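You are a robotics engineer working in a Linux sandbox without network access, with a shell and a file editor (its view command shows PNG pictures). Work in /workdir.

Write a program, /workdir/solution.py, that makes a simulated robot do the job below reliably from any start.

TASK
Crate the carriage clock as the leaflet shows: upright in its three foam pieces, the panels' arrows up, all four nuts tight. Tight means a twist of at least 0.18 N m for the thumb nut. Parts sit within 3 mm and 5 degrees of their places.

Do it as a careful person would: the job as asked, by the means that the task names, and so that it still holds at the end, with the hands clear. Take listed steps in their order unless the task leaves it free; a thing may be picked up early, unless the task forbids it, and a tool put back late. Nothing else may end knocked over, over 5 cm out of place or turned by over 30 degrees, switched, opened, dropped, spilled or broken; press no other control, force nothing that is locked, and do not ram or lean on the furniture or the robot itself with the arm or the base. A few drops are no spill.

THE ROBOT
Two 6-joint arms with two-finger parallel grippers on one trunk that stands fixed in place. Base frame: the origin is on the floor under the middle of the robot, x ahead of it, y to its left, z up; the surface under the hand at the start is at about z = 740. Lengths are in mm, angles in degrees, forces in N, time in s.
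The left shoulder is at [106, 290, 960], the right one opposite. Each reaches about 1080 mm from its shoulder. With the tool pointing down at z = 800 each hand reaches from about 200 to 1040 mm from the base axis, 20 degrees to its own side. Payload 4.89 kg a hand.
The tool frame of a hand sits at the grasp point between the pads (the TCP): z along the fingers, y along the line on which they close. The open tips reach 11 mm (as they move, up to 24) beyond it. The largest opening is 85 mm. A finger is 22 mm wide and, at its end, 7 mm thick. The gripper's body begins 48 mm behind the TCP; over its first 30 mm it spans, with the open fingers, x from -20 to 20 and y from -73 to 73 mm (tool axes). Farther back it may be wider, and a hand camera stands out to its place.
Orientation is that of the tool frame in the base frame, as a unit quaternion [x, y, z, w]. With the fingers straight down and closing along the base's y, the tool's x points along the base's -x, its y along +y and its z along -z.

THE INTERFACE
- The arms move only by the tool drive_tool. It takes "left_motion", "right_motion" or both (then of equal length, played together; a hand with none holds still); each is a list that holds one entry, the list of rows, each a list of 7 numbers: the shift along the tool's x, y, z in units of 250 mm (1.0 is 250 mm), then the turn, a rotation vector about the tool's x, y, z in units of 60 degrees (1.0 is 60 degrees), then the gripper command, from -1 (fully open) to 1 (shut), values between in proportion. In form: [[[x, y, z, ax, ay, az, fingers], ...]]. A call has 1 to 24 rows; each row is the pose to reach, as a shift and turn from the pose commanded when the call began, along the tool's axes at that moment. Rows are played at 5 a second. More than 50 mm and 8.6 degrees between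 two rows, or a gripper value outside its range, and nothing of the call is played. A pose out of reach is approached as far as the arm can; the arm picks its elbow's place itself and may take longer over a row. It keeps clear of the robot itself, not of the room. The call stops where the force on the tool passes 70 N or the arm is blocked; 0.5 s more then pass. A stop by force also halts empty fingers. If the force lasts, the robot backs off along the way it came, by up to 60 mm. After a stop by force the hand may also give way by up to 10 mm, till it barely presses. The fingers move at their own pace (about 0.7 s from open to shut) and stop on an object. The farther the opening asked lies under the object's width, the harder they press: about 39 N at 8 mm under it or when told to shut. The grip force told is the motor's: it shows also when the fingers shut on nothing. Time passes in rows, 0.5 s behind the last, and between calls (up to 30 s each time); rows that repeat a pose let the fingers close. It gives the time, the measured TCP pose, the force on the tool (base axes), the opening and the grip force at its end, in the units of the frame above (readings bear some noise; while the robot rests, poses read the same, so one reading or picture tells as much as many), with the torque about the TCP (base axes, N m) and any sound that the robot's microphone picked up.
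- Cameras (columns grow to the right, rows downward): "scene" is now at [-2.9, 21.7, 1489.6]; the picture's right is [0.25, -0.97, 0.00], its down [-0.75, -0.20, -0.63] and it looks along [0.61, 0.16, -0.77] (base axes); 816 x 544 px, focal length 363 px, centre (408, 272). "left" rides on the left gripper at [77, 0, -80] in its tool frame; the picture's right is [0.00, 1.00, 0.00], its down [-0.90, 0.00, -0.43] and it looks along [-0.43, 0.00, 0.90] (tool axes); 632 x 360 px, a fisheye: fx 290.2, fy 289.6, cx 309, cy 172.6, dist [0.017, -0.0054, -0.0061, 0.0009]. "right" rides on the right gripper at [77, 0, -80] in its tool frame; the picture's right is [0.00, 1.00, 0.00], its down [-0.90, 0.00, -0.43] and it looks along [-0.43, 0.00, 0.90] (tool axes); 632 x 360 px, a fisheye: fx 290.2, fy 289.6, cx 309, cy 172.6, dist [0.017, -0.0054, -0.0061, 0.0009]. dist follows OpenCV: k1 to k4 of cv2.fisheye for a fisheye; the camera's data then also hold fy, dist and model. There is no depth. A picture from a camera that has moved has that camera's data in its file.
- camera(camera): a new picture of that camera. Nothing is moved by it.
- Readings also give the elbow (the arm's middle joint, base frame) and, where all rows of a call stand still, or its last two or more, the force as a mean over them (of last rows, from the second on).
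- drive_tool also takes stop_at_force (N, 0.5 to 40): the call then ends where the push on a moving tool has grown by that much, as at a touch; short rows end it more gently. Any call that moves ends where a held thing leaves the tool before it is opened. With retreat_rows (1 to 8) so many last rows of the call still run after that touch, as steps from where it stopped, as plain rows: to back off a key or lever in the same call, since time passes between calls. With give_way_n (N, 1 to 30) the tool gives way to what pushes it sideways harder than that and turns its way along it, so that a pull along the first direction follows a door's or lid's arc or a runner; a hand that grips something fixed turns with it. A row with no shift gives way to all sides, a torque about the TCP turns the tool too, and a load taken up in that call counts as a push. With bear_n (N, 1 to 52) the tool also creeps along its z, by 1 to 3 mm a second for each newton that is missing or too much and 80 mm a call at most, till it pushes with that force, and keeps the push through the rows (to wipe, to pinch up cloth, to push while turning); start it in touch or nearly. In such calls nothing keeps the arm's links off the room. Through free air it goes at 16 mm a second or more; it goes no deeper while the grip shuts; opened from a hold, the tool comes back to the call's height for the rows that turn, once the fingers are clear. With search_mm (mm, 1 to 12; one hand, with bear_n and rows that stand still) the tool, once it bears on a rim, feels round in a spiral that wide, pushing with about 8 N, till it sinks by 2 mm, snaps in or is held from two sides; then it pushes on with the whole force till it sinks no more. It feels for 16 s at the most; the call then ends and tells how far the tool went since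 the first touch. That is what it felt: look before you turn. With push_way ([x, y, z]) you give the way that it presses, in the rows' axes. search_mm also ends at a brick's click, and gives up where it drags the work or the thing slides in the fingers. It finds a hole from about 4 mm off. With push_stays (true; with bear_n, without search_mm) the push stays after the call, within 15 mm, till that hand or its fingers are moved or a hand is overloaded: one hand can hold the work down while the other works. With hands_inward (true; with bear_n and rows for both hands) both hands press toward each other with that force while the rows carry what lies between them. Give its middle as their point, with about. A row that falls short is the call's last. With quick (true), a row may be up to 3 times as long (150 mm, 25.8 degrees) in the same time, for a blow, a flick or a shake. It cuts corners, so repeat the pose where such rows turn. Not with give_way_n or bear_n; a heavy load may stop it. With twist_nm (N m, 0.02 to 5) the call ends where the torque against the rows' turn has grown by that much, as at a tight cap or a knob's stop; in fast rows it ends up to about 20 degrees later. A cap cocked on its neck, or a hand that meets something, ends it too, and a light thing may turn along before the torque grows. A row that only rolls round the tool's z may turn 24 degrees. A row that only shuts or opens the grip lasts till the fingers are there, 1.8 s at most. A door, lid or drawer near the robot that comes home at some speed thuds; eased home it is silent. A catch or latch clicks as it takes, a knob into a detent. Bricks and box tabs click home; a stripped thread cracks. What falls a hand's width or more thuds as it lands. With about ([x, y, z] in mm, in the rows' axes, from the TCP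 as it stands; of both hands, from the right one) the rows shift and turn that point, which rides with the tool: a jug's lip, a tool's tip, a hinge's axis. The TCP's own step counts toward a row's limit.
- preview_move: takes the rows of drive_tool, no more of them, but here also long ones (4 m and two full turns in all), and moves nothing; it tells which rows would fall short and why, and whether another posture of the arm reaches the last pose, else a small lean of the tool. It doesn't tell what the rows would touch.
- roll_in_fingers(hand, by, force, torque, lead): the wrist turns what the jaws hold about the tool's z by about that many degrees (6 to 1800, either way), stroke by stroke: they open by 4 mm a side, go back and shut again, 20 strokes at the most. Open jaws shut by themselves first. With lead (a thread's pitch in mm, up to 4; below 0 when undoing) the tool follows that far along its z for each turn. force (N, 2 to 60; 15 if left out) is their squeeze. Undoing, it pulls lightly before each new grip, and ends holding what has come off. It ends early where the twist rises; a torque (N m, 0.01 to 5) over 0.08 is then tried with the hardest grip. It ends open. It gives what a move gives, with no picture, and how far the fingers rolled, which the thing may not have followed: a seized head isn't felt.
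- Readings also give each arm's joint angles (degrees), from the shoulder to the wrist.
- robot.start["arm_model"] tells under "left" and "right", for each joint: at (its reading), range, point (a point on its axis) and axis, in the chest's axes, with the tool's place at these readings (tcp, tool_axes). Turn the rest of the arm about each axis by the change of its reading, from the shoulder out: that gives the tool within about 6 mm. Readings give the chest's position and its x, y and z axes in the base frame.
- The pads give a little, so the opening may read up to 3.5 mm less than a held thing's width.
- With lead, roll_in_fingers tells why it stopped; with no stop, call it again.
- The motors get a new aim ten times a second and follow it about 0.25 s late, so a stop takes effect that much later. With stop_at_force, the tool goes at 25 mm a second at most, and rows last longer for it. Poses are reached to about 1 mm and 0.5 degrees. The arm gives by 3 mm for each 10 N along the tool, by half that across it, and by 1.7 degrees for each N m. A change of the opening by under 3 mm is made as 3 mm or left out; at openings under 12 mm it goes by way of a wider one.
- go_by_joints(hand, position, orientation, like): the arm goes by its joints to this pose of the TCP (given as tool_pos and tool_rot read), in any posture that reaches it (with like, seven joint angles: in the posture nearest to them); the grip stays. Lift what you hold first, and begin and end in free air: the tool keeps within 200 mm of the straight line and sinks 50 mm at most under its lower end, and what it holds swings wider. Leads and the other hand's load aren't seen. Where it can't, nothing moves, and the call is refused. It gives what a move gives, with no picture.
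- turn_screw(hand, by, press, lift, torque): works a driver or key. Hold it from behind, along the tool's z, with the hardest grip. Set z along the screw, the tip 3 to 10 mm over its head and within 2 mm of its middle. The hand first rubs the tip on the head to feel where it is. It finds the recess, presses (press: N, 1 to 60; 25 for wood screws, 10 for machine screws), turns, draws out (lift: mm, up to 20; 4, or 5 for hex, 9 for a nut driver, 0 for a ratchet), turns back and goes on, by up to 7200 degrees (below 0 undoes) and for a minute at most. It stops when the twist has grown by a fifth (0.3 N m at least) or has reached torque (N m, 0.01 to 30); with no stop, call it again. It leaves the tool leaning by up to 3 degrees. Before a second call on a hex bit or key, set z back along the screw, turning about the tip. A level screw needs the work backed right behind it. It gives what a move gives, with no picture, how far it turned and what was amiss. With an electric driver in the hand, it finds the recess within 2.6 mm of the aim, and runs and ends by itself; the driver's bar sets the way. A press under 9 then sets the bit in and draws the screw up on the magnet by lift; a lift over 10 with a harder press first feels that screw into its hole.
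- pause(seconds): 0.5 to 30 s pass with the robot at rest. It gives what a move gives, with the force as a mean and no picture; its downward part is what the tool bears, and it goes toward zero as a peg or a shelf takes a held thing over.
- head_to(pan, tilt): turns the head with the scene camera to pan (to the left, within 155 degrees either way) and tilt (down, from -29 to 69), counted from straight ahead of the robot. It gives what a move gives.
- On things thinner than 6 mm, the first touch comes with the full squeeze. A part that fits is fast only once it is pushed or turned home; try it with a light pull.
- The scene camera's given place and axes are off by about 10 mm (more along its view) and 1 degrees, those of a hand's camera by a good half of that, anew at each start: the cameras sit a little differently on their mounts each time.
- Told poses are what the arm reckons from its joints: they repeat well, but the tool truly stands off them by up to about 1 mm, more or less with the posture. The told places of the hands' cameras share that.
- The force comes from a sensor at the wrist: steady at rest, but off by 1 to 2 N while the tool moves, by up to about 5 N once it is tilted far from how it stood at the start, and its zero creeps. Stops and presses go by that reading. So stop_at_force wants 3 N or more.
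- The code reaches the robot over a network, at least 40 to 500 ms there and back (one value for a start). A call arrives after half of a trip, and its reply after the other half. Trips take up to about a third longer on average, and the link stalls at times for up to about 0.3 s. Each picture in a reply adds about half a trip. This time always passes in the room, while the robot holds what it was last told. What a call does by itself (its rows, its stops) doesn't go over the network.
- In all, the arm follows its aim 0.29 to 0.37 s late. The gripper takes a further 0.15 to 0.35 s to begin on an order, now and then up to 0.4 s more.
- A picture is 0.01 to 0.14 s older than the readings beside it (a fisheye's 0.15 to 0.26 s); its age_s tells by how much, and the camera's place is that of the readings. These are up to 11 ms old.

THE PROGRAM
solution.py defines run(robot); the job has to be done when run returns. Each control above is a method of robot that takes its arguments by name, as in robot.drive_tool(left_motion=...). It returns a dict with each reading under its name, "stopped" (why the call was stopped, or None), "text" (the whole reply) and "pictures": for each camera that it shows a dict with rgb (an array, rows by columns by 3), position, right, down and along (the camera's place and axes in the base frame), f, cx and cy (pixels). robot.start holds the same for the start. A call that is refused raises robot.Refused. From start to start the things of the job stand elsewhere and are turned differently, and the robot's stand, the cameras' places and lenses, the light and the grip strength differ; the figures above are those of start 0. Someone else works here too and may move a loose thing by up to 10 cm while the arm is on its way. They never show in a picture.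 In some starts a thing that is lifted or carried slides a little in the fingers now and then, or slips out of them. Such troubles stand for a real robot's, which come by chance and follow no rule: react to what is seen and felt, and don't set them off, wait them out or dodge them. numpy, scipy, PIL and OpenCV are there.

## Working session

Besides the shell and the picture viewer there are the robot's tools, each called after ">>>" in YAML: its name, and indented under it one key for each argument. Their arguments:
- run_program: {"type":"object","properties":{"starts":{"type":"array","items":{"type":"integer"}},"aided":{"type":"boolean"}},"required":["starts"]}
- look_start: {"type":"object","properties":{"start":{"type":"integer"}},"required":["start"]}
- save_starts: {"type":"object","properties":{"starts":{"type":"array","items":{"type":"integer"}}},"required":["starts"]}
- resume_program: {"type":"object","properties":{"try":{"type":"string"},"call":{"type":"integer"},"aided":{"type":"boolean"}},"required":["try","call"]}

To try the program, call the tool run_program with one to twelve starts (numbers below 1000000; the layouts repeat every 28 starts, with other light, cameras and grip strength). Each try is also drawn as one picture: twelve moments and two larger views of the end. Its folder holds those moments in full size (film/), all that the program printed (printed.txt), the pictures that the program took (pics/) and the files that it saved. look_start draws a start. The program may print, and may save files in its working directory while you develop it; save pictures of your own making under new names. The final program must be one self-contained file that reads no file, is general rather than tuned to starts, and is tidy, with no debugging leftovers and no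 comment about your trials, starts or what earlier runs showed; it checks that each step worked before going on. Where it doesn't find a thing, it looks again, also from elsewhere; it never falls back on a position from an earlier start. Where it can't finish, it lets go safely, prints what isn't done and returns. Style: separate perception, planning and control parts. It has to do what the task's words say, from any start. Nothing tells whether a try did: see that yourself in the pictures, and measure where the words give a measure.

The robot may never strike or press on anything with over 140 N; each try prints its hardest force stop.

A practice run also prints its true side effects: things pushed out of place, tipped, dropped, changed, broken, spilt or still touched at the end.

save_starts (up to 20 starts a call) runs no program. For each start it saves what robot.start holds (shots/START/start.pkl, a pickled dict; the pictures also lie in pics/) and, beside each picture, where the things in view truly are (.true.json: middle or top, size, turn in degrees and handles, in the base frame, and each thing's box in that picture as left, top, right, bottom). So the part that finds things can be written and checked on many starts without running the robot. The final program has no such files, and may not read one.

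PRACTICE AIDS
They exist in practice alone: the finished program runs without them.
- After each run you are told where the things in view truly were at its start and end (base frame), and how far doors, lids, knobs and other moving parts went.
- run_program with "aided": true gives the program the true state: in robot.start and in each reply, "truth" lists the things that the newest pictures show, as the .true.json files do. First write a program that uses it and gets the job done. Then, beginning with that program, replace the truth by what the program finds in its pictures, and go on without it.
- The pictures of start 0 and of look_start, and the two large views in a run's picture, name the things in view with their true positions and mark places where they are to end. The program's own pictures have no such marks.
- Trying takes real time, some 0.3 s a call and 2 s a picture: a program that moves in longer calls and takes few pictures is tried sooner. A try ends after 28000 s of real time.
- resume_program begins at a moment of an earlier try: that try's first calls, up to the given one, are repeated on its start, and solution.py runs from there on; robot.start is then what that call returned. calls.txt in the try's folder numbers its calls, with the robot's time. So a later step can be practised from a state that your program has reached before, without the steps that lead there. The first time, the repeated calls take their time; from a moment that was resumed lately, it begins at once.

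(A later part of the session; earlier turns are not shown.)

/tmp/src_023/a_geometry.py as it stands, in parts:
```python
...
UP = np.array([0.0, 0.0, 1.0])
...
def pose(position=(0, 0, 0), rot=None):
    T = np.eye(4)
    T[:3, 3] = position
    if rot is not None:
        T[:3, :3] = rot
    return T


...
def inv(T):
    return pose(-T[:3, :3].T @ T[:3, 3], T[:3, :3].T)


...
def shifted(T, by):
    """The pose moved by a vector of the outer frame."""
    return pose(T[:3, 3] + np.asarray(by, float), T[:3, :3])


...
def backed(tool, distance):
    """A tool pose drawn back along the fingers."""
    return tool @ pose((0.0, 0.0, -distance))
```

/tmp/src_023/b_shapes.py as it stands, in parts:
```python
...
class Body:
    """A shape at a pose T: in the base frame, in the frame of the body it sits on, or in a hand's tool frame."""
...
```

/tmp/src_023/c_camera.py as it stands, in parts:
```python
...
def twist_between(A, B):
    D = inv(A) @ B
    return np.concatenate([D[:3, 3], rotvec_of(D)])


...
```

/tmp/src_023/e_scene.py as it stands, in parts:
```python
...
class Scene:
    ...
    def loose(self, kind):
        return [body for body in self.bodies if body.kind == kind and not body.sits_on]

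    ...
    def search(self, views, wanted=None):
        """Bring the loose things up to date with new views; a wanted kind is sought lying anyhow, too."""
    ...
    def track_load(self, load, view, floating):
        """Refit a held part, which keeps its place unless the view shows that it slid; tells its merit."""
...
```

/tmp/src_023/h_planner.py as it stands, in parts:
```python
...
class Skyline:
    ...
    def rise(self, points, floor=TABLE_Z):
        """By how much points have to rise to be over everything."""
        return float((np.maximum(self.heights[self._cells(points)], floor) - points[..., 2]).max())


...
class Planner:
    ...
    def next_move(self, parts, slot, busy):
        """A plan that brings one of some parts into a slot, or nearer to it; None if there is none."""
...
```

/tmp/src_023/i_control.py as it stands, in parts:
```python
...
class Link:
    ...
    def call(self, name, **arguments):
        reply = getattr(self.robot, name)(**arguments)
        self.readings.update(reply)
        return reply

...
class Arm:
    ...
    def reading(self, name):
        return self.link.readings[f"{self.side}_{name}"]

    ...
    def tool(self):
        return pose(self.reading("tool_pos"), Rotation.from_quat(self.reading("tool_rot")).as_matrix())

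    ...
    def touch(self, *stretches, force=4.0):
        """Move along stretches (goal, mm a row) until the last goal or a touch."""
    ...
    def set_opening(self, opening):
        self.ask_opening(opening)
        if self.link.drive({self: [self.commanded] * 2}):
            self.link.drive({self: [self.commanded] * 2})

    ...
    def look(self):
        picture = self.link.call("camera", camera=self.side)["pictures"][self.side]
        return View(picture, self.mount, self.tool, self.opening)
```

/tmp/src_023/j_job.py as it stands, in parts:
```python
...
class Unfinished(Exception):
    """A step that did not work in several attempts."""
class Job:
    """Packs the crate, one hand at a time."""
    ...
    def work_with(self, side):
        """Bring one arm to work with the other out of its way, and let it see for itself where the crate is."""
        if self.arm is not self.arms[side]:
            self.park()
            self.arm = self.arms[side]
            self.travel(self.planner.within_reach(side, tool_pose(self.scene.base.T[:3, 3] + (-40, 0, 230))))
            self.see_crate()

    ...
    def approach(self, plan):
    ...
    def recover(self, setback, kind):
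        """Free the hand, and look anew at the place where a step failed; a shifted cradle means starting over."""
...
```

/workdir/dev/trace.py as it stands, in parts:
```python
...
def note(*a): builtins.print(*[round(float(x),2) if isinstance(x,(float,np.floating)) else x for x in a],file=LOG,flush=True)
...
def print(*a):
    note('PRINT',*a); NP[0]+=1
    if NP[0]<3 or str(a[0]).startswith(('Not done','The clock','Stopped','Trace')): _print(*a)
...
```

```bash
cd /workdir; for s in 101 106 107 108; do echo "######## $s"; W=170 dev/lg 023 $s "===== 0" | sed 's/ c\[[^]]*\]//' | grep -E "=====|== plan|PRINT|seated|FOUND|load|short|height|stands" | cut -c1-150; done
```

```text
######## 101
===== 0 cradle call 37 t 43.3 real 152
== plan cradle left slot [587 259 756] tilt 0 lean 0 heading -11 open 15 15 cost 2.94
PRINT cradle: the cradle is not where it was
FOUND lacking {} low []
===== 0 cradle call 57 t 109.8 real 273
== plan cradle left slot [550 263 755] tilt 0 lean 0 heading -10 open 15 15 cost 2.18
  short [-0.56 -0.07 -0.57  0.14  0.2  -0.04]
  load cradle [0.72 0.71 0.69 0.65] [-0.13  0.06 -1.98 -0.06 -0.02  0.05]
  load cradle [0.77 0.76 0.74 0.7 ] [ 0.09  0.09  0.01  0.1  -0.09  0.02]
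  load cradle [0.75 0.73 0.72 0.68] [ 0.   -0.01 -0.01  0.03 -0.01  0.04]
  height -0.27
  seated cradle 0.77 False [ 0.16 -0.11 -0.   -0.    0.    0.13] [0.2]
===== 1 clock call 74 t 155.8 real 365
== plan clock left slot [712 241 776] tilt 0 lean 0 heading 89 open 68 68 cost 3.96
  short [-0.37  0.37 -0.35  0.07  0.07 -0.17]
  load clock [0.56 0.49 0.38 0.4 ] [ 0.47  0.05 -0.   -0.   -0.    0.  ]
  load clock [0.58 0.44 0.29 0.34] [-0.47  0.04  0.   -0.   -0.    0.  ]
  load clock [0.5  0.4  0.33 0.29 0.27 0.33 0.19 0.28] [-0.08  0.03 -0.    0.   -0.   -0.  ]
  height -0.14
  seated clock 0.55 True [ 0.05 -0.22 -0.   -0.    0.   -0.7 ] [0.3]
  seated clock 0.61 True [ 0.29 -0.11 -0.01 -0.    0.   -0.6 ] [0.3]
PRINT clock: the clock does not sit right
FOUND lacking {} low []
===== 1 clock call 120 t 250.6 real 540
== plan clock left slot [670  66 815] tilt 5 lean 0 heading 84 open 68 68 cost 3.74
  short [ 0.17 -0.03 -0.02 -0.45  0.27  0.04]
  load clock [0.49 0.49 0.34 0.39 0.39 0.29 0.32 0.06] [ 1.1   0.04 -2.46  0.14  1.54 -0.09]
  load clock [0.63 0.52 0.33 0.42] [-0.1  -0.05 -0.    0.    0.   -0.  ]
  load clock [0.52 0.39 0.24 0.29] [-0.1   0.04 -0.    0.    0.   -0.  ]
  height 21.01
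  height 20.11
  load clock [0.43 0.37 0.22 0.27 0.25 0.21 0.17 0.19] [-0.45  0.   -0.    0.   -0.   -0.  ]
  height -1.28
  seated clock 0.55 False [ 0.59 -0.5  -0.    0.    0.    0.43] [2.0]
  seated clock 0.62 False [ 0.51 -2.4  -0.01  0.    0.    0.09] [2.1]
PRINT clock: the clock does not sit right
FOUND lacking {} low []
===== 0 cradle call 171 t 355.4 real 754
== plan clock left bench [570. 250. 740.] [667  63 816] tilt 6 lean 0 heading -5 open 68 68 cost 3.74
  short [0.75 0.42 0.48 0.31 0.1  0.02]
  load clock [0.42 0.41 0.42 0.32 0.1  0.33 0.21 0.33] [ 1.93 -0.28 -2.79  0.14 -2.4   0.3 ]
  load clock [0.61 0.52 0.44 0.41] [-0.13  0.02  0.   -0.   -0.    0.  ]
  stands [-0.12  0.03 -0.32]
===== 0 cradle call 186 t 402.5 real 843
== plan cradle left slot [670  64 782] tilt 0 lean 0 heading -5 open 15 15 cost 1.86
  short [-0.34 -0.43 -0.34  0.12 -0.06 -0.02]
  load cradle [0.77 0.75 0.74 0.7 ] [-0.14  0.16 -2.   -0.09 -0.04  0.07]
  load cradle [0.76 0.75 0.73 0.69] [-0.    0.02  0.    0.01  0.   -0.01]
  load cradle [0.74 0.73 0.71 0.67] [ 0.04 -0.02 -0.05  0.   -0.06  0.01]
  height 0.07
  seated cradle 0.78 False [-0.43 -0.71 -0.01 -0.    0.    0.21] [0.6]
===== 1 clock call 203 t 448.9 real 931
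== plan clock left slot [570 250 777] tilt 0 lean 0 heading -0 open 68 68 cost 1.31
  short [-0.42 -0.07 -0.33  0.34 -0.44  0.07]
  load clock [0.56 0.46 0.36 0.35] [ 0.08  0.07  0.   -0.    0.    0.  ]
  load clock [0.62 0.56 0.41 0.46] [-0.09 -0.06  0.   -0.   -0.    0.  ]
  load clock [0.52 0.41 0.3  0.32] [ 0.06  0.14  0.   -0.   -0.    0.  ]
  height 0.41
  seated clock 0.6 False [ 0.49  1.04 -0.   -0.    0.   -0.  ] [0.7]
===== 2 collar call 223 t 497.4 real 1025
== plan collar left slot [798 465 765] tilt 0 lean 0 heading 93 open 20 20 cost 7.18
  short [-0.45 -0.08 -0.1   0.48  0.34  0.02]
  load collar [0.7  0.68 0.67 0.63] [-0.4   0.01 -1.59 -0.37 -0.1  -0.05]
  load collar [0.71 0.69 0.68 0.64] [-0.05  0.03 -0.16 -0.08  0.11  0.07]
  load collar [0.69 0.68 0.66 0.62] [ 0.07  0.01  0.07 -0.01 -0.07 -0.05]
  height 7.05
  seated collar 0.85 False [ 0.2   0.08  0.   -0.   -0.   -0.37] [0.4]
PRINT Stopped: dev stop.
PRINT Not done: post post post post panel panel panel panel pad top bar bar nut nut nut nut
######## 106
===== 0 cradle call 37 t 42.5 real 150
== plan cradle left slot [443 265 757] tilt 0 lean 0 heading -16 open 15 15 cost 1.56
  short [ 0.06  0.57 -0.07 -0.04 -0.38  0.4 ]
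  load cradle [0.08 0.07 0.05 0.02 0.12 0.01 0.11 0.02] [ 13.81   0.34   9.7   -0.33 -19.66   0.02]
PRINT cradle: the cradle left the fingers
FOUND lacking {} low []
===== 0 cradle call 61 t 119.6 real 287
== plan cradle left slot [443 265 755] tilt 0 lean 0 heading -16 open 15 15 cost 0.85
  short [ 0.03  0.31  0.28 -0.09  0.2   0.11]
  load cradle [ 0.05  0.03  0.02 -0.03 -0.03 -0.05 -0.04 -0.05] [ 0.15 -0.65 -0.06  0.27  0.08  0.01]
PRINT cradle: the cradle left the fingers
FOUND lacking {} low []
===== 0 cradle call 83 t 167.2 real 381
== plan cradle left slot [443 265 755] tilt 0 lean 0 heading -16 open 15 15 cost 0.85
  short [-0.52  0.55 -0.2   0.14  0.06 -0.1 ]
  load cradle [ 0.04  0.03  0.01 -0.03 -0.06 -0.05 -0.05 -0.05] [-0.42 -0.32  0.37  0.31  0.01 -0.27]
PRINT cradle: the cradle left the fingers
FOUND lacking {} low []
===== 0 cradle call 105 t 212.6 real 459
== plan cradle left slot [442 265 755] tilt 0 lean 0 heading -16 open 15 15 cost 0.81
  short [-0.43 -0.23  0.98 -0.34  0.01  0.12]
  load cradle [0.72 0.7  0.69 0.65] [-0.42 -0.09 -1.58  0.3   0.05 -0.08]
  load cradle [0.73 0.72 0.7  0.66] [-0.04  0.01 -0.01  0.01  0.01  0.04]
  load cradle [0.73 0.72 0.7  0.66] [ 0.11 -0.06 -0.05 -0.02 -0.14  0.02]
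  height -0.45
  seated cradle 0.74 False [ 2.15 -0.2  -0.01 -0.    0.    0.2 ] [1.9]
  seated cradle 0.67 False [ 2.09 -0.33 -0.01 -0.    0.    0.28] [1.7]
PRINT cradle: the cradle does not sit right
FOUND lacking {} low []
===== 0 cradle call 146 t 299.7 real 616
== plan cradle left slot [528  57 781] tilt 1 lean 0 heading -2 open 15 15 cost 0.79
  short [ 0.1   0.15 -0.75 -0.21  0.15  0.04]
  load cradle [0.73 0.72 0.7  0.66] [-0.24 -0.11 -1.88  0.23 -0.12 -0.14]
  load cradle [0.74 0.73 0.71 0.67] [ 0.04 -0.01 -0.01 -0.01 -0.07 -0.01]
  load cradle [0.72 0.7  0.69 0.64] [ 0.01 -0.    0.06  0.05  0.12  0.02]
  height -0.2
  seated cradle 0.78 False [ 0.08 -0.3  -0.01 -0.    0.    0.09] [0.2]
===== 1 clock call 163 t 346.3 real 704
== plan clock left slot [643 310 776] tilt 0 lean 0 heading -44 open 68 68 cost 2.84
  short [ 0.4   0.99 -0.69  0.03 -0.26 -0.03]
  load clock [0.47 0.42 0.33 0.32 0.3  0.31 0.25 0.17] [-0.23  0.01 -0.   -0.   -0.    0.  ]
  load clock [0.45 0.38 0.34 0.29 0.28 0.28 0.25 0.25] [ 0.37  0.12 -0.   -0.    0.    0.  ]
  load clock [0.41 0.38 0.31 0.28 0.25 0.26 0.19 0.24] [ 0.12 -0.02 -0.    0.   -0.    0.  ]
  height 5.52
  height 5.52
  load clock [0.36 0.23 0.33 0.12 0.35 0.34 0.22 0.22] [ 0.58 -0.06  0.    0.   -0.   -0.  ]
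  seated clock 0.53 False [-1.97  0.76 -0.   -0.   -0.   -0.04] [1.0]
===== 2 collar call 197 t 420.4 real 876
== plan collar left slot [611 465 767] tilt 0 lean 0 heading -4 open 20 20 cost 4.37
  short [ 0.09 -0.37  0.16 -0.15 -0.18 -0.27]
  load collar [0.65 0.64 0.62 0.58 0.56 0.56 0.56 0.56] [-0.33  0.17 -1.48  0.37 -0.13  0.17]
  load collar [0.61 0.59 0.58 0.54 0.52 0.2  0.27 0.3 ] [ 0.25 -0.04  0.15  0.19  0.13  0.11]
  load collar [0.66 0.64 0.63 0.59 0.57 0.33 0.32 0.36] [ 0.02 -0.05  0.04 -0.03 -0.12  0.03]
  height 44.56
  height 44.06
  load collar [0.63 0.62 0.6  0.56 0.54 0.31 0.25 0.54] [ 0.19  0.06 -0.08  0.24 -0.22 -0.12]
  height 7.74
  seated collar 0.78 False [-0.38 -1.51  0.   -0.    0.    0.32] [1.8]
  seated collar 0.72 False [-0.59 -1.55  0.    0.    0.    0.53] [0.6]
PRINT collar: the collar does not sit right
FOUND lacking {} low []
===== 2 collar call 254 t 536.0 real 1118
== plan collar left slot [527  60 827] tilt 0 lean 0 heading 88 open 20 20 cost 17.18
  short [ 0.79 -0.51 -0.23 -0.05 -0.17  0.16]
  load collar [0.6  0.59 0.57 0.53 0.51 0.51 0.51 0.19] [ 0.21 -0.27  0.26  0.03 -0.41  0.11]
  load collar [0.63 0.61 0.6  0.56 0.54 0.22 0.21 0.54] [-0.24 -0.06  0.19  0.01  0.16 -0.08]
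  load collar [0.64 0.63 0.61 0.57 0.55 0.3  0.24 0.55] [-0.09 -0.01  0.04  0.04  0.04 -0.04]
  height 43.26
  height 6.96
  seated collar 0.79 False [-0.5  -0.35 -0.   -0.   -0.   -0.38] [1.8]
  seated collar 0.7 False [-0.74 -0.2   0.   -0.    0.   -0.09] [0.7]
PRINT Stopped: dev stop.
PRINT Not done: post post post post panel panel panel panel pad top bar bar nut nut nut nut
######## 107
===== 0 cradle call 37 t 40.6 real 132
== plan cradle left slot [494 340 756] tilt 0 lean 0 heading 7 open 15 15 cost 3.09
  short [-0.02  0.4   0.11 -0.12  0.31  0.15]
PRINT injected drop cradle 112
  load cradle [0.11 0.1  0.08 0.04 0.11 0.13 0.11 0.07] [10.96  0.07 10.39 -0.13 -8.8  -0.04]
PRINT cradle: the cradle left the fingers
FOUND lacking {} low []
===== 0 cradle call 64 t 120.7 real 276
== plan cradle left slot [493 340 756] tilt 0 lean 0 heading 7 open 15 15 cost 2.39
  short [-0.27  0.07  0.5  -0.1  -0.16 -0.37]
  load cradle [0.75 0.73 0.72 0.68] [ 0.28 -0.08 -2.11  0.08 -0.34  0.32]
  load cradle [0.76 0.74 0.73 0.69] [-0.17  0.01  0.12  0.04  0.25 -0.01]
  load cradle [0.72 0.7  0.69 0.65] [ 0.08  0.11 -0.01  0.14 -0.   -0.05]
  height -0.13
  seated cradle 0.72 False [-0.07 -0.58 -0.   -0.    0.   -0.34] [0.6]
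===== 1 clock call 81 t 165.1 real 366
== plan clock left slot [651 405 777] tilt 0 lean 0 heading -83 open 68 68 cost 4.96
  short [ 0.42 -0.28 -0.42 -0.09  0.39 -0.23]
PRINT injected drop clock 103
  load clock [ 0.04 -0.06 -0.12 -0.16 -0.15 -0.17 -0.17 -0.16] [-0.1   0.02 -0.   -0.    0.    0.  ]
PRINT clock: the clock left the fingers
FOUND lacking {} low []
===== 1 clock call 107 t 217.2 real 456
== plan clock left slot [642 397 776] tilt 0 lean 0 heading -85 open 68 68 cost 4.99
  short [-0.52  0.14  0.24 -0.    0.16  0.06]
  load clock [0.55 0.53 0.45 0.43] [ 0.55 -0.07 -0.    0.    0.   -0.  ]
  load clock [0.55 0.51 0.44 0.41] [-0.41  0.11 -0.   -0.   -0.    0.  ]
  load clock [0.47 0.41 0.35 0.31 0.29 0.33 0.25 0.32] [-0.24 -0.02 -0.    0.   -0.   -0.  ]
  height -0.49
  seated clock 0.59 False [ 0.48 -0.03  0.    0.    0.    0.36] [0.2]
===== 2 collar call 131 t 277.6 real 569
== plan collar left slot [654 542 766] tilt 0 lean 0 heading -29 open 20 20 cost 5.9
  short [ 0.07  0.28 -0.62 -0.09 -0.31 -0.32]
PRINT injected drop collar 101
  load collar [0.13 0.15 0.13 0.1  0.05 0.08 0.08 0.06] [ 5.28  0.1  -8.46 -0.14 -0.39  0.43]
PRINT collar: the collar left the fingers
FOUND lacking {} low []
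===== 2 collar call 156 t 330.0 real 666
== plan collar left slot [653 541 766] tilt 0 lean 0 heading -29 open 20 20 cost 5.73
  short [-0.35 -0.15 -0.02 -0.36 -0.02  0.04]
  load collar [0.66 0.64 0.63 0.59 0.57 0.57 0.19 0.57] [-0.19 -0.01 -1.96  0.07 -0.62 -0.17]
  load collar [0.16 0.13 0.12 0.08 0.08 0.13 0.15 0.09] [-1.08 -0.22 -0.93 -0.06  0.85 -0.19]
PRINT collar: the collar left the fingers
FOUND lacking {} low []
===== 2 collar call 181 t 383.5 real 769
== plan collar left slot [579 538 766] tilt 0 lean 0 heading 62 open 20 20 cost 6.89
  short [-0.31 -0.81  0.08 -0.09 -0.02 -0.08]
  load collar [0.67 0.66 0.64 0.6  0.58 0.58 0.58 0.26] [-0.23 -0.08 -1.69 -0.03 -0.65  0.2 ]
  load collar [0.71 0.7  0.68 0.64] [ 0.05 -0.06  0.05 -0.11  0.14  0.01]
  load collar [0.7  0.69 0.67 0.63] [-0.01 -0.14  0.16 -0.12 -0.01 -0.08]
  height 6.87
  seated collar 0.86 False [-0.22 -0.23 -0.   -0.   -0.   -0.08] [0.2]
PRINT Stopped: dev stop.
PRINT Not done: post post post post panel panel panel panel pad top bar bar nut nut nut nut
######## 108
===== 0 cradle call 37 t 32.3 real 119
== plan cradle left slot [485 183 756] tilt 0 lean 0 heading -7 open 15 15 cost 2.0
  short [-0.09  0.39  0.06  0.23 -0.14 -0.25]
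PRINT injected drop cradle 125
  load cradle [0.08 0.07 0.07 0.01 0.04 0.02 0.1  0.02] [  9.39  -0.47   9.85   0.26 -20.21  -0.33]
PRINT cradle: the cradle left the fingers
FOUND lacking {} low []
===== 0 cradle call 64 t 107.2 real 254
== plan cradle left slot [485 183 756] tilt 0 lean 0 heading -7 open 15 15 cost 1.3
  short [ 0.21 -0.26  0.29 -0.31  0.26  0.44]
  load cradle [0.7  0.68 0.67 0.63] [-0.22 -0.26 -1.38  0.3   0.32 -0.27]
  load cradle [0.72 0.71 0.69 0.65] [ 0.01  0.02  0.01  0.03  0.02 -0.03]
  load cradle [0.7  0.68 0.67 0.63] [ 0.    0.01 -0.02  0.02  0.02  0.02]
  height 0.0
  seated cradle 0.78 False [ 0.2  -0.12 -0.01 -0.    0.    0.08] [0.1]
===== 1 clock call 81 t 147.4 real 338
== plan clock left slot [635 201 776] tilt 0 lean 0 heading 5 open 68 68 cost 1.45
  short [-0.27 -0.04 -0.15  0.22  0.12 -0.28]
PRINT injected drop clock 77
  load clock [ 0.08 -0.06 -0.12 -0.15 -0.18 -0.15 -0.21 -0.12] [ 0.09  0.01  0.   -0.    0.    0.  ]
PRINT clock: the clock left the fingers
FOUND lacking {} low [('clock' 0.46 (635 202 776))]
===== 1 clock call 105 t 187.8 real 420
== plan clock left slot [635 202 776] tilt 0 lean 0 heading 14 open 68 68 cost 1.35
PRINT clock: the clock is not where it was
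FOUND lacking {'clock': 1} low []
===== 1 clock call 122 t 220.7 real 483
FOUND lacking {} low []
== plan clock left slot [610 291 777] tilt 0 lean 0 heading 18 open 68 68 cost 1.77
PRINT clock: the clock is not where it was
FOUND lacking {} low []
===== 1 clock call 177 t 302.5 real 640
== plan clock left slot [609 292 777] tilt 0 lean 0 heading -72 open 58 68 cost 3.94
  short [-0.47  0.71  0.51  0.42 -0.03  0.17]
  load clock [ 0.11 -0.03 -0.09 -0.12 -0.09 -0.11 -0.08 -0.09] [ 0.11 -0.    0.   -0.   -0.    0.  ]
PRINT clock: the clock left the fingers
FOUND lacking {'clock': 1} low []
===== 1 clock call 201 t 344.6 real 723
FOUND lacking {} low []
== plan clock left slot [632 281 777] tilt 0 lean 0 heading 20 open 68 68 cost 1.82
PRINT clock: the clock is not where it was
FOUND lacking {} low []
===== 1 clock call 257 t 427.9 real 886
== plan clock left slot [632 280 776] tilt 0 lean 0 heading 21 open 68 68 cost 7.12
PRINT clock: the clock is not where it was
FOUND lacking {} low []
===== 1 clock call 272 t 452.9 real 929
== plan clock left slot [632 280 776] tilt 0 lean 0 heading -159 open 68 68 cost 9.96
  short [-0.01 -0.26  0.27 -0.15 -0.5  -0.13]
  load clock [0.19 0.11 0.12 0.01 0.19 0.19 0.03 0.05] [ 3.34 -0.12 14.45  0.22 -4.51 -0.04]
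  load clock [ 0.2   0.09  0.14 -0.02  0.25  0.3   0.25  0.03] [ 3.26 -0.27 13.39  0.01 -1.98 -0.3 ]
  load clock [0.38 0.35 0.41 0.26 0.3  0.24 0.27 0.22] [-4.84  0.46 11.89 -0.17  1.4  -0.1 ]
  load clock [0.61 0.47 0.38 0.37] [-0.01  0.04  0.   -0.    0.    0.  ]
  height 19.43
  height 19.03
  load clock [0.47 0.43 0.38 0.35 0.35 0.33 0.32 0.32] [-0.45 -0.01 -0.    0.    0.    0.  ]
  height -2.27
  seated clock 0.57 False [ 1.52  1.02 -0.   -0.    0.    0.11] [1.1]
===== 2 collar call 309 t 528.7 real 1089
== plan collar left slot [711 340 766] tilt 0 lean 0 heading 37 open 20 20 cost 5.08
  short [-0.68  0.35 -0.41  0.11  0.43 -0.07]
PRINT injected drop collar 85
  load collar [0.16 0.15 0.05 0.09 0.1  0.09 0.12 0.09] [ 0.45 -0.   -2.67 -0.02  1.44  0.08]
PRINT collar: the collar left the fingers
FOUND lacking {} low []
===== 2 collar call 334 t 575.3 real 1181
== plan collar left slot [710 340 767] tilt 0 lean 0 heading 37 open 20 20 cost 5.08
  short [-0.6  -0.26  0.36 -0.23 -0.41  0.09]
  load collar [0.67 0.65 0.64 0.6  0.58 0.58 0.58 0.58] [ 0.35 -0.17 -1.46  0.14  0.1  -0.15]
  load collar [0.64 0.62 0.61 0.57 0.55 0.33 0.55 0.55] [ 0.03  0.    0.24 -0.1   0.03  0.05]
  load collar [0.69 0.68 0.66 0.62] [-0.03  0.07 -0.07  0.11 -0.01 -0.  ]
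  height 42.73
  height 41.63
  load collar [0.74 0.72 0.71 0.67] [ 0.1   0.38 -0.4  -0.48 -0.5   0.06]
  height 7.42
  seated collar 0.79 False [ 1.87  0.25 -0.   -0.    0.01 -0.07] [0.2]
  seated collar 0.8 False [ 1.82  0.13  0.   -0.01  0.01 -0.01] [0.7]
PRINT collar: the collar does not sit right
FOUND lacking {} low []
===== 2 collar call 379 t 657.5 real 1343
== plan collar left slot [577  -1 826] tilt 0 lean 0 heading -87 open 20 20 cost 19.26
  short [ 0.42  0.01 -0.44 -0.31  0.1   0.08]
  load collar [0.1  0.26 0.2  0.2  0.2  0.2  0.18 0.16] [-0.41 -2.07  2.82  1.72  3.25  1.23]
PRINT collar: the collar left the fingers
FOUND lacking {} low []
===== 2 collar call 401 t 701.6 real 1435
== plan collar left slot [576  -2 826] tilt 0 lean 0 heading -87 open 20 20 cost 15.66
  short [-0.06 -0.13 -0.54 -0.45  0.24  0.07]
  load collar [0.66 0.65 0.63 0.59 0.57 0.57 0.23 0.57] [-0.29 -0.03  0.38  0.28 -0.24  0.14]
  load collar [0.67 0.66 0.64 0.6  0.58 0.58 0.58 0.58] [ 0.    0.12  0.01  0.13 -0.01  0.02]
  load collar [0.75 0.74 0.72 0.68] [ 0.01  0.1  -0.07  0.02 -0.04 -0.04]
  height 6.93
  seated collar 0.84 False [ 0.15 -0.28 -0.    0.   -0.    0.23] [0.3]
PRINT Stopped: dev stop.
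PRINT Not done: post post post post panel panel panel panel pad top bar bar nut nut nut nut
```

```bash
cd /workdir; W=200 dev/lg 023 106 "===== 0" | sed 's/ c\[[^]]*\]//' | grep -E "^   #|PRINT|load|view" | awk '/saf=4.0 9|saf=4.0 8|saf=4.0 10/{p=6} p>0{print; p--}' | head -30; echo; W=200 dev/lg 023 107 "===== 2 collar call 156" | sed 's/ c\[[^]]*\]//' | head -32
```

```text
   #67 drive l saf=4.0 9 t 136.2 [444.0 266.5 778.6] F[0.2 -0.1 0.0] w 14.8 0.1   e[0.1 0.3 -0.3] a0.2
   #68 drive l  2 t 138.8 [444.0 266.5 778.4] F[0.2 -0.1 0.1] w 40.8 0.1   e[0.0 0.0 -0.2] a0.0
   #69 drive l saf=5.5 5 t 146.1 [443.8 266.5 904.6] F[-0.2 -0.2 -0.4] w 41.2 0.0  {'heard': 'thud'} e[-0.2 0.0 0.3] a0.2
  view 37 l
  load cradle [ 0.05  0.03  0.02 -0.03 -0.03 -0.05 -0.04 -0.05] [ 0.15 -0.65 -0.06  0.27  0.08  0.01]
   #71 drive l  2 t 148.6 [443.8 266.5 904.5] F[0.2 -0.5 -0.8] w 15.6 0.1   e[0.0 0.0 -0.1] a0.0
   #111 drive l saf=4.0 8 t 228.7 [443.2 265.4 778.0] F[-0.4 -0.5 -0.3] w 15.2 0.1   e[0.4 -0.3 -1.0] a0.4
   #112 drive l  2 t 231.2 [443.2 265.4 777.9] F[-0.3 -0.5 0.1] w 42.0 0.1   e[0.0 0.0 -0.1] a0.1
   #113 drive l saf=5.5 5 t 237.1 [443.2 265.4 904.1] F[-0.6 -0.5 -0.8] w 42.0 0.0   e[0.0 0.0 0.4] a0.1
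  view 55 l
  load cradle [0.72 0.7  0.69 0.65] [-0.42 -0.09 -1.58  0.3   0.05 -0.08]
   #115 drive l  14 t 241.4 [529.8 60.3 971.5] F[-0.2 0.0 -0.5] w 42.0 0.1   e[0.8 0.5 0.9] a0.6
   #152 drive l saf=4.0 8 t 318.0 [528.8 57.9 805.7] F[-0.3 -0.7 -0.4] w 14.8 0.1   e[-0.1 0.2 0.8] a0.3
   #153 drive l  2 t 320.5 [528.8 57.9 805.5] F[-0.1 -0.6 -0.4] w 42.8 0.0   e[0.0 0.0 -0.2] a0.0
   #154 drive l saf=5.5 6 t 327.8 [528.1 58.2 967.4] F[-0.4 -0.2 -0.7] w 42.8 0.1   e[-0.7 0.3 -0.6] a0.0
  view 73 l
  load cradle [0.73 0.72 0.7  0.66] [-0.24 -0.11 -1.88  0.23 -0.12 -0.14]
   #156 drive l  2 t 329.7 [529.1 59.3 972.6] F[-0.1 -0.3 -0.5] w 42.8 0.1   e[0.4 -0.4 0.0] a0.2
   #168 drive l saf=4.0 9 t 358.9 [642.9 309.8 798.5] F[-0.1 -0.1 0.1] w 67.6 0.0   e[0.4 1.0 0.7] a0.3
   #169 drive l  2 t 361.2 [642.7 309.7 798.4] F[-0.8 0.5 0.5] w 48.0 19.7   e[-0.2 -0.1 -0.1] a0.3
   #170 drive l saf=7.0 5 t 367.1 [642.7 309.0 923.8] F[0.1 -0.5 -3.4] w 48.0 19.8   e[0.0 -0.7 -0.4] a0.0
  view 79 l
  load clock [0.47 0.42 0.33 0.32 0.3  0.31 0.25 0.17] [-0.23  0.01 -0.   -0.   -0.    0.  ]
   #172 drive l  15 t 371.6 [527.5 59.5 991.2] F[0.2 -0.2 -3.6] w 48.0 19.5   e[-1.2 -0.3 -1.4] a0.7
   #186 drive l saf=4.0 8 t 399.9 [530.1 57.2 841.6] F[-0.1 -0.2 -2.9] w 48.0 19.7 r8 (left hand): TOUCH  
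   #187 drive l saf=4.0 7 t 401.9 [527.1 56.9 841.7] F[-0.1 -0.3 -2.7] w 48.0 20.2 r6 (left hand): TOUCH  
   #188 drive l saf=4.0 8 t 404.2 [532.0 59.9 841.7] F[0.0 -0.3 -2.8] w 48.0 20.1 r8 (left hand): TOUCH  
   #189 drive l saf=4.0 9 t 406.6 [526.3 59.8 841.5] F[0.0 -0.5 -3.3] w 48.0 20.0 r8 (left hand): TOUCH  
   #190 drive l saf=4.0 8 t 408.9 [530.0 61.9 841.5] F[-0.1 -0.5 -2.8] w 48.0 20.2 r8 (left hand): TOUCH  
   #191 drive l saf=4.0 7 t 411.1 [527.8 62.7 841.6] F[0.0 -0.8 -2.6] w 48.0 19.5 r7 (left hand): TOUCH  

===== 2 collar call 156 t 330.0 real 666
== plan collar left slot [653 541 766] tilt 0 lean 0 heading -29 open 20 20 cost 5.73
   #157 drive l  18 t 337.2 [525.6 541.6 898.1] F[0.1 -0.8 0.7] w 19.9 0.2   e[0.5 -0.3 -0.3] a0.4
   #158 drive l  6 t 339.3 [653.4 541.8 898.9] F[-0.2 -0.7 0.2] w 19.9 0.0   e[-0.1 -0.1 0.5] a0.3
  view 66 l
  track collar [0.83] [ 0.21  0.02 -0.1  -0.   -0.08 -0.01]
   #160 drive l saf=4.0 2 t 342.7 [653.5 542.8 845.8] F[-0.1 -1.0 0.9] w 19.9 0.0   e[0.0 0.9 0.5] a0.4
  view 67 l
  track collar [0.82] [-0.04 -0.13 -0.06 -0.    0.01 -0.01]
   #162 drive l saf=4.0 8 t 346.0 [653.8 541.7 803.3] F[0.7 -0.5 0.8] w 19.9 0.0   e[0.2 -0.3 0.0] a0.4
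  short [-0.35 -0.15 -0.02 -0.36 -0.02  0.04]
   #163 drive l  2 t 347.7 [653.9 541.7 803.3] F[0.6 -0.4 0.5] w 43.7 0.2   e[0.1 0.0 0.0] a0.5
   #164 drive l saf=5.5 5 t 353.5 [653.8 542.4 928.9] F[0.6 -0.6 0.4] w 43.7 0.0   e[-0.1 0.7 -0.0] a0.5
  view 68 l
  load collar [0.66 0.64 0.63 0.59 0.57 0.57 0.19 0.57] [-0.19 -0.01 -1.96  0.07 -0.62 -0.17]
   #166 drive l  7 t 356.4 [525.0 542.6 988.0] F[0.7 -0.2 0.2] w 41.3 0.1  {'heard': 'thud'} e[-0.1 0.2 -0.5] a0.2
   #167 drive l  19 t 361.0 [525.2 144.6 995.9] F[0.9 -0.5 0.9] w 41.3 0.1   e[0.1 -0.5 0.8] a0.2
  view 69 l
  load collar [0.16 0.13 0.12 0.08 0.08 0.13 0.15 0.09] [-1.08 -0.22 -0.93 -0.06  0.85 -0.19]
   #169 drive l  2 t 363.2 [525.3 145.0 995.7] F[0.4 -0.3 0.4] w 19.9 0.0   e[0.1 0.4 -0.2] a0.0
SETBACK insert the collar left the fingers
PRINT collar: the collar left the fingers
   #170 drive l  16 t 367.3 [525.5 145.2 1009.9] F[0.8 -0.2 1.0] w 19.9 0.0   e[0.4 0.2 -0.1] a0.5
  view 70 l
   #172 drive l  14 t 371.3 [516.8 194.2 999.6] F[0.0 -0.4 0.6] w 19.9 0.0   e[0.2 -0.0 -0.4] a0.5
  view 71 l
   #174 drive l  9 t 374.4 [455.9 203.1 1020.1] F[0.7 -0.4 1.0] w 19.9 0.1   e[-0.5 0.2 0.1] a0.6
  view 72 l
   #176 drive l  9 t 377.4 [486.2 144.8 970.3] F[0.5 -0.4 0.7] w 19.9 0.0   e[0.9 -0.2 0.3] a0.5
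  view 73 l
   #178 drive l  9 t 380.4 [455.8 86.8 1020.5] F[0.3 -0.4 0.3] w 19.9 0.0   e[-0.6 -0.3 0.5] a0.2
  view 74 l
```

```bash
cd /workdir; cat > /tmp/w.py <<'E'
import glob,re
for d in sorted(glob.glob('/workdir/runs/0[12][923]_*')):
    try: L=open(d+'/log.txt').read().split('\n')
    except Exception: continue
    out=[]; kind=None; rec=None
    for l in L:
        m=re.match(r'== plan (\w+)',l)
        if m: kind=m.group(1); rec=None
        if l.startswith('  short') and kind in('cradle','collar','pad'): rec=[]; out.append((kind,rec))
        m=re.search(r' w ([\d.]+) ([\d.]+)',l)
        if m and rec is not None and l.startswith('   #'):
            w=float(m.group(1))
            if rec and w<(70 if kind=='pad' else 30): rec=None; continue
            if not rec or abs(w-rec[-1][0])>0.15 or 'thud' in l: rec.append((w,m.group(2) if float(m.group(2))>1 else '','T' if 'thud' in l else ''))
    g=re.search(r'w 4[78]\.\d (\d\d\.\d)','\n'.join(L))
    print(d[-11:].replace('_start','/'),g and g.group(1),' | '.join(k[:2]+' '+'>'.join('%.1f%s%s'%(w,'(%s)'%f if f else '',t) for w,f,t in r) for k,r in out))
E
python3 /tmp/w.py; W=200 dev/lg 023 106 "===== 0" | sed 's/ c\[[^]]*\]//' | sed -n 2,22p
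```

```text
019/56 43.3 cr 14.8 | cr 41.4 | co 39.2 | pa 77.7
019/57 37.9 cr 42.0>42.3 | co 42.0 | pa 58.5 | pa 78.0
019/58 29.4 cr 43.2>42.2 | co 42.9
019/59 33.0 cr 42.9>41.9 | co 42.2
019/60 38.4 cr 42.3 | co 42.3 | pa 77.7
019/61 26.0 cr 42.8>42.0 | co 42.8 | pa 78.0>77.2>77.6>77.2>77.6>77.2
019/63 34.3 cr 42.2 | co 41.1
019/64 20.5 cr 42.2>41.9 | co 41.9
019/65 39.6 cr 40.8>41.1 | co 40.8 | pa 77.5
019/66 33.7 cr 42.4>41.6 | co 41.2
019/69 19.8 cr 34.8 | cr 42.4>42.8>43.6 | co 42.0 | pa 78.4
019/70 43.9 cr 14.8 | cr 41.6 | co 42.0 | pa 78.1
022/74 31.9 cr 39.2 | co 42.0 | pa 78.4
022/79 43.5 cr 42.0>42.4 | co 42.0
022/82 30.7 cr 42.0>42.5 | co 43.2 | pa 77.5 | pa 30.0(31.2)
022/83 21.7 cr 42.9>43.3 | co 43.3 | pa 78.4
022/86 24.0 cr 41.6>42.9 | co 42.5 | pa 74.8>74.4>79.6 | pa 29.9(23.7) | pa 29.9(24.0)
23/101 28.1 cr 42.3 | cr 43.1>42.3 | co 42.8
23/106 19.7 cr 41.6>40.8T | cr 40.8>41.2T | cr 42.4>42.0 | cr 42.0>43.2 | cr 42.8>42.4 | co 42.4 | co 40.8>40.4
23/107 20.9 cr 44.1 | cr 43.3>43.7 | co 43.7 | co 43.7>41.3T | co 43.7
23/108 28.5 cr 43.2>41.1 | cr 42.3>41.7 | co 42.0 | co 42.3>41.7 | co 42.0>40.8 | co 40.8
23/111 30.8 cr 42.7 | cr 43.2>42.5 | co 42.7 | co 42.7
023/96 31.6 cr 41.3>41.6
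== plan cradle left slot [443 265 757] tilt 0 lean 0 heading -16 open 15 15 cost 1.56
   #38 drive l  18 t 76.0 [486.3 58.8 969.0] F[0.3 0.0 0.0] w 85.2 0.1   e[-2.3 0.2 -1.7] a0.2
  view 25 l
  crate [0.71] 813 [-1.02  0.44 -0.28 -0.06 -0.11  0.01]
   #40 drive l  8 t 79.0 [444.6 265.9 945.8] F[0.2 -0.6 -0.1] w 14.8 0.1   e[0.8 0.4 -0.1] a0.2
   #41 drive l saf=5 2 t 82.7 [443.0 265.7 874.7] F[0.2 -0.5 0.1] w 14.8 0.1   e[-0.8 0.2 0.1] a0.3
  view 26 l
  track cradle [0.83] [-0.79  0.79 -1.01  0.06  0.05 -0.05]
   #43 drive l saf=4.0 2 t 86.2 [445.0 265.8 820.8] F[0.2 0.0 0.1] w 14.8 0.1   e[0.4 -0.2 0.2] a0.5
  view 27 l
  track cradle [0.81] [-0.09  0.17  0.26 -0.02  0.01 -0.  ]
   #45 drive l saf=4.0 7 t 89.5 [444.9 266.6 778.9] F[0.2 -0.1 0.2] w 14.8 0.0   e[0.1 0.6 0.1] a0.6
  short [ 0.06  0.57 -0.07 -0.04 -0.38  0.4 ]
   #46 drive l  2 t 91.8 [444.9 266.6 778.8] F[0.0 -0.1 0.3] w 41.6 0.2   e[0.0 0.0 -0.1] a0.6
   #47 drive l saf=5.5 5 t 98.6 [444.7 266.4 904.7] F[0.3 -0.3 -0.5] w 40.8 0.0  {'heard': 'thud'} e[-0.2 -0.2 0.1] a0.5
  view 28 l
  load cradle [0.08 0.07 0.05 0.02 0.12 0.01 0.11 0.02] [ 13.81   0.34   9.7   -0.33 -19.66   0.02]
   #49 drive l  2 t 101.1 [444.7 266.4 904.7] F[0.3 -0.3 -0.4] w 14.8 0.0   e[0.0 0.0 0.0] a0.0
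SETBACK fetch the cradle left the fingers
PRINT cradle: the cradle left the fingers
   #50 drive l  6 t 103.2 [495.6 266.0 1009.4] F[0.0 -0.4 -0.2] w 14.8 0.1   e[0.9 -0.4 -0.6] a0.4
```

```bash
cd /workdir; cat > dev/x_spread.py <<'E'
def pack(self,slot):
    for kind,spreads in (('collar',(38,41,44,47,50,54)),('pad',(74,77,80,83)),('cradle',(41,44,47,50))):
        slot=[s for s in self.slots if s.kind==kind][0]
        for _ in range(3):
            plan=self.planner.next_move(self.scene.loose(kind),slot,self.side)
            try: self.work_with(plan.side); self.approach(plan); break
            except Setback as e: self.recover(e,kind)
        arm=self.arm; arm.touch((backed(plan.pick,30),6),(backed(plan.pick,12),20),(plan.pick,3)); home=arm.tool
        def F():
            r=self.link.call('pause',seconds=1.0); return np.array(r.get(arm.side+'_mean force',r[arm.side+'_force']))
        for s in spreads:
            f0=F(); arm.set_opening(s); w=arm.opening; f1=F(); out=[]
            arm.touch((shifted(home,UP*15),5),force=10); f2=F()
            load=Body(kind,inv(plan.grasp.T),True); v=arm.look(); worth=self.scene.track_load(load,v,True); d=twist_between(pose(),load.T@plan.grasp.T)
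            for z in (0,-2,-3.5):
                arm.touch((shifted(home,UP*z),1.5),force=20); out.append('%.1f:%.2f'%(arm.tool[2,3]-home[2,3],(F()-f2)[2]))
            note('PRINT',kind,s,'w',w,arm.opening,'ff',arm.reading('finger_force'),'weight %.2f'%(f2-f0)[2],'merit %.2f'%worth,d,out)
            arm.set_opening(plan.opening_in); arm.touch((shifted(home,UP*4),3),(home,2))
        arm.rise(70)
    raise Unfinished('dev stop')
Job.pack=pack
E
dev/mk 99 "" dev/x_spread.py
```

```text
built 2653 lines
```

>>> run_program:
  starts: [106,70]

```text
start 106: the program ran to its end; ended at 494 s after 256 calls; force stops 3, the hardest at 70 N; side effects: none; picture: runs/024_start106/film.png
truly, at the start (base frame, mm): crate base middle [530.0, 60.0, 826.0], turned -92.0 degrees; foam cradle middle [445.0, 267.0, 757.0], turned -106.0 degrees; foam collar middle [612.0, 465.0, 767.0], turned 87.0 degrees; foam pad middle [440.0, 458.0, 750.0], turned -37.0 degrees; carriage clock middle [643.0, 309.0, 778.0], turned -134.0 degrees; corner post middle [389.0, -108.0, 803.0], turned -85.0 degrees; side panel middle [364.0, -360.0, 800.0], turned -92.0 degrees; corner post middle [363.0, -41.0, 795.0], turned -175.0 degrees; side panel middle [404.0, -361.0, 800.0], turned -92.0 degrees; corner post middle [451.0, -235.0, 795.0], turned -48.0 degrees; side panel middle [444.0, -362.0, 800.0], turned -92.0 degrees; corner post middle [649.0, -204.0, 795.0], turned 103.0 degrees; side panel middle [484.0, -363.0, 800.0], turned -92.0 degrees; crate top middle [637.0, -335.0, 750.0], turned -86.0 degrees; clamp bar middle [530.0, -140.0, 746.0], turned -90.0 degrees; clamp bar middle [575.0, -139.0, 746.0], turned -88.0 degrees
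truly, at the end (base frame, mm): crate base middle [530.0, 60.0, 826.0], turned -92.0 degrees; foam cradle middle [442.0, 235.0, 757.0], turned -106.0 degrees; foam collar middle [621.0, 464.0, 767.0], turned 81.0 degrees; foam pad middle [440.0, 458.0, 750.0], turned -37.0 degrees; carriage clock middle [643.0, 309.0, 778.0], turned -134.0 degrees; corner post middle [389.0, -108.0, 803.0], turned -85.0 degrees; side panel middle [364.0, -360.0, 800.0], turned -92.0 degrees; corner post middle [363.0, -41.0, 795.0], turned -175.0 degrees; side panel middle [404.0, -361.0, 800.0], turned -92.0 degrees; corner post middle [451.0, -235.0, 795.0], turned -48.0 degrees; side panel middle [444.0, -362.0, 800.0], turned -92.0 degrees; corner post middle [649.0, -204.0, 795.0], turned 103.0 degrees; side panel middle [484.0, -363.0, 800.0], turned -92.0 degrees; crate top middle [637.0, -335.0, 750.0], turned -86.0 degrees; clamp bar middle [530.0, -140.0, 746.0], turned -90.0 degrees; clamp bar middle [575.0, -139.0, 746.0], turned -88.0 degrees
Stopped: dev stop.
Not done: cradle, clock, collar, post, post, post, post, panel, panel, panel, panel, pad, top, bar, bar, nut, nut, nut, nut

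start 70: the program ran to its end; ended at 488 s after 256 calls; force stops 3, the hardest at 70 N; side effects: none; picture: runs/024_start70/film.png
truly, at the start (base frame, mm): crate base middle [725.0, 95.0, 826.0], turned -90.0 degrees; foam cradle middle [640.0, 300.0, 757.0], turned -90.0 degrees; foam collar middle [792.0, 466.0, 767.0], turned -6.0 degrees; foam pad middle [630.0, 481.0, 750.0], turned -85.0 degrees; carriage clock middle [913.0, 432.0, 778.0], turned -1.0 degrees; corner post middle [555.0, -59.0, 795.0], turned -176.0 degrees; side panel middle [592.0, -311.0, 800.0], turned -98.0 degrees; corner post middle [785.0, -284.0, 795.0], turned -86.0 degrees; side panel middle [628.0, -322.0, 800.0], turned -98.0 degrees; corner post middle [667.0, -226.0, 769.0], turned 82.0 degrees; side panel middle [671.0, -323.0, 800.0], turned -98.0 degrees; corner post middle [610.0, 18.0, 763.0], turned -12.0 degrees; side panel middle [711.0, -327.0, 800.0], turned -98.0 degrees; crate top middle [915.0, -239.0, 750.0], turned -172.0 degrees; clamp bar middle [733.0, -95.0, 746.0], turned -85.0 degrees; clamp bar middle [788.0, -90.0, 746.0], turned -90.0 degrees
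truly, at the end (base frame, mm): crate base middle [725.0, 95.0, 826.0], turned -90.0 degrees; foam cradle middle [641.0, 297.0, 757.0], turned -90.0 degrees; foam collar middle [800.0, 465.0, 767.0], turned -6.0 degrees; foam pad middle [630.0, 481.0, 750.0], turned -85.0 degrees; carriage clock middle [913.0, 432.0, 778.0], turned -1.0 degrees; corner post middle [555.0, -59.0, 795.0], turned -176.0 degrees; side panel middle [592.0, -311.0, 800.0], turned -98.0 degrees; corner post middle [785.0, -284.0, 795.0], turned -86.0 degrees; side panel middle [628.0, -322.0, 800.0], turned -98.0 degrees; corner post middle [667.0, -226.0, 769.0], turned 82.0 degrees; side panel middle [671.0, -323.0, 800.0], turned -98.0 degrees; corner post middle [610.0, 18.0, 763.0], turned -12.0 degrees; side panel middle [711.0, -327.0, 800.0], turned -98.0 degrees; crate top middle [915.0, -239.0, 750.0], turned -172.0 degrees; clamp bar middle [733.0, -95.0, 746.0], turned -85.0 degrees; clamp bar middle [788.0, -90.0, 746.0], turned -90.0 degrees
Stopped: dev stop.
Not done: cradle, clock, collar, post, post, post, post, panel, panel, panel, panel, pad, top, bar, bar, nut, nut, nut, nut
```

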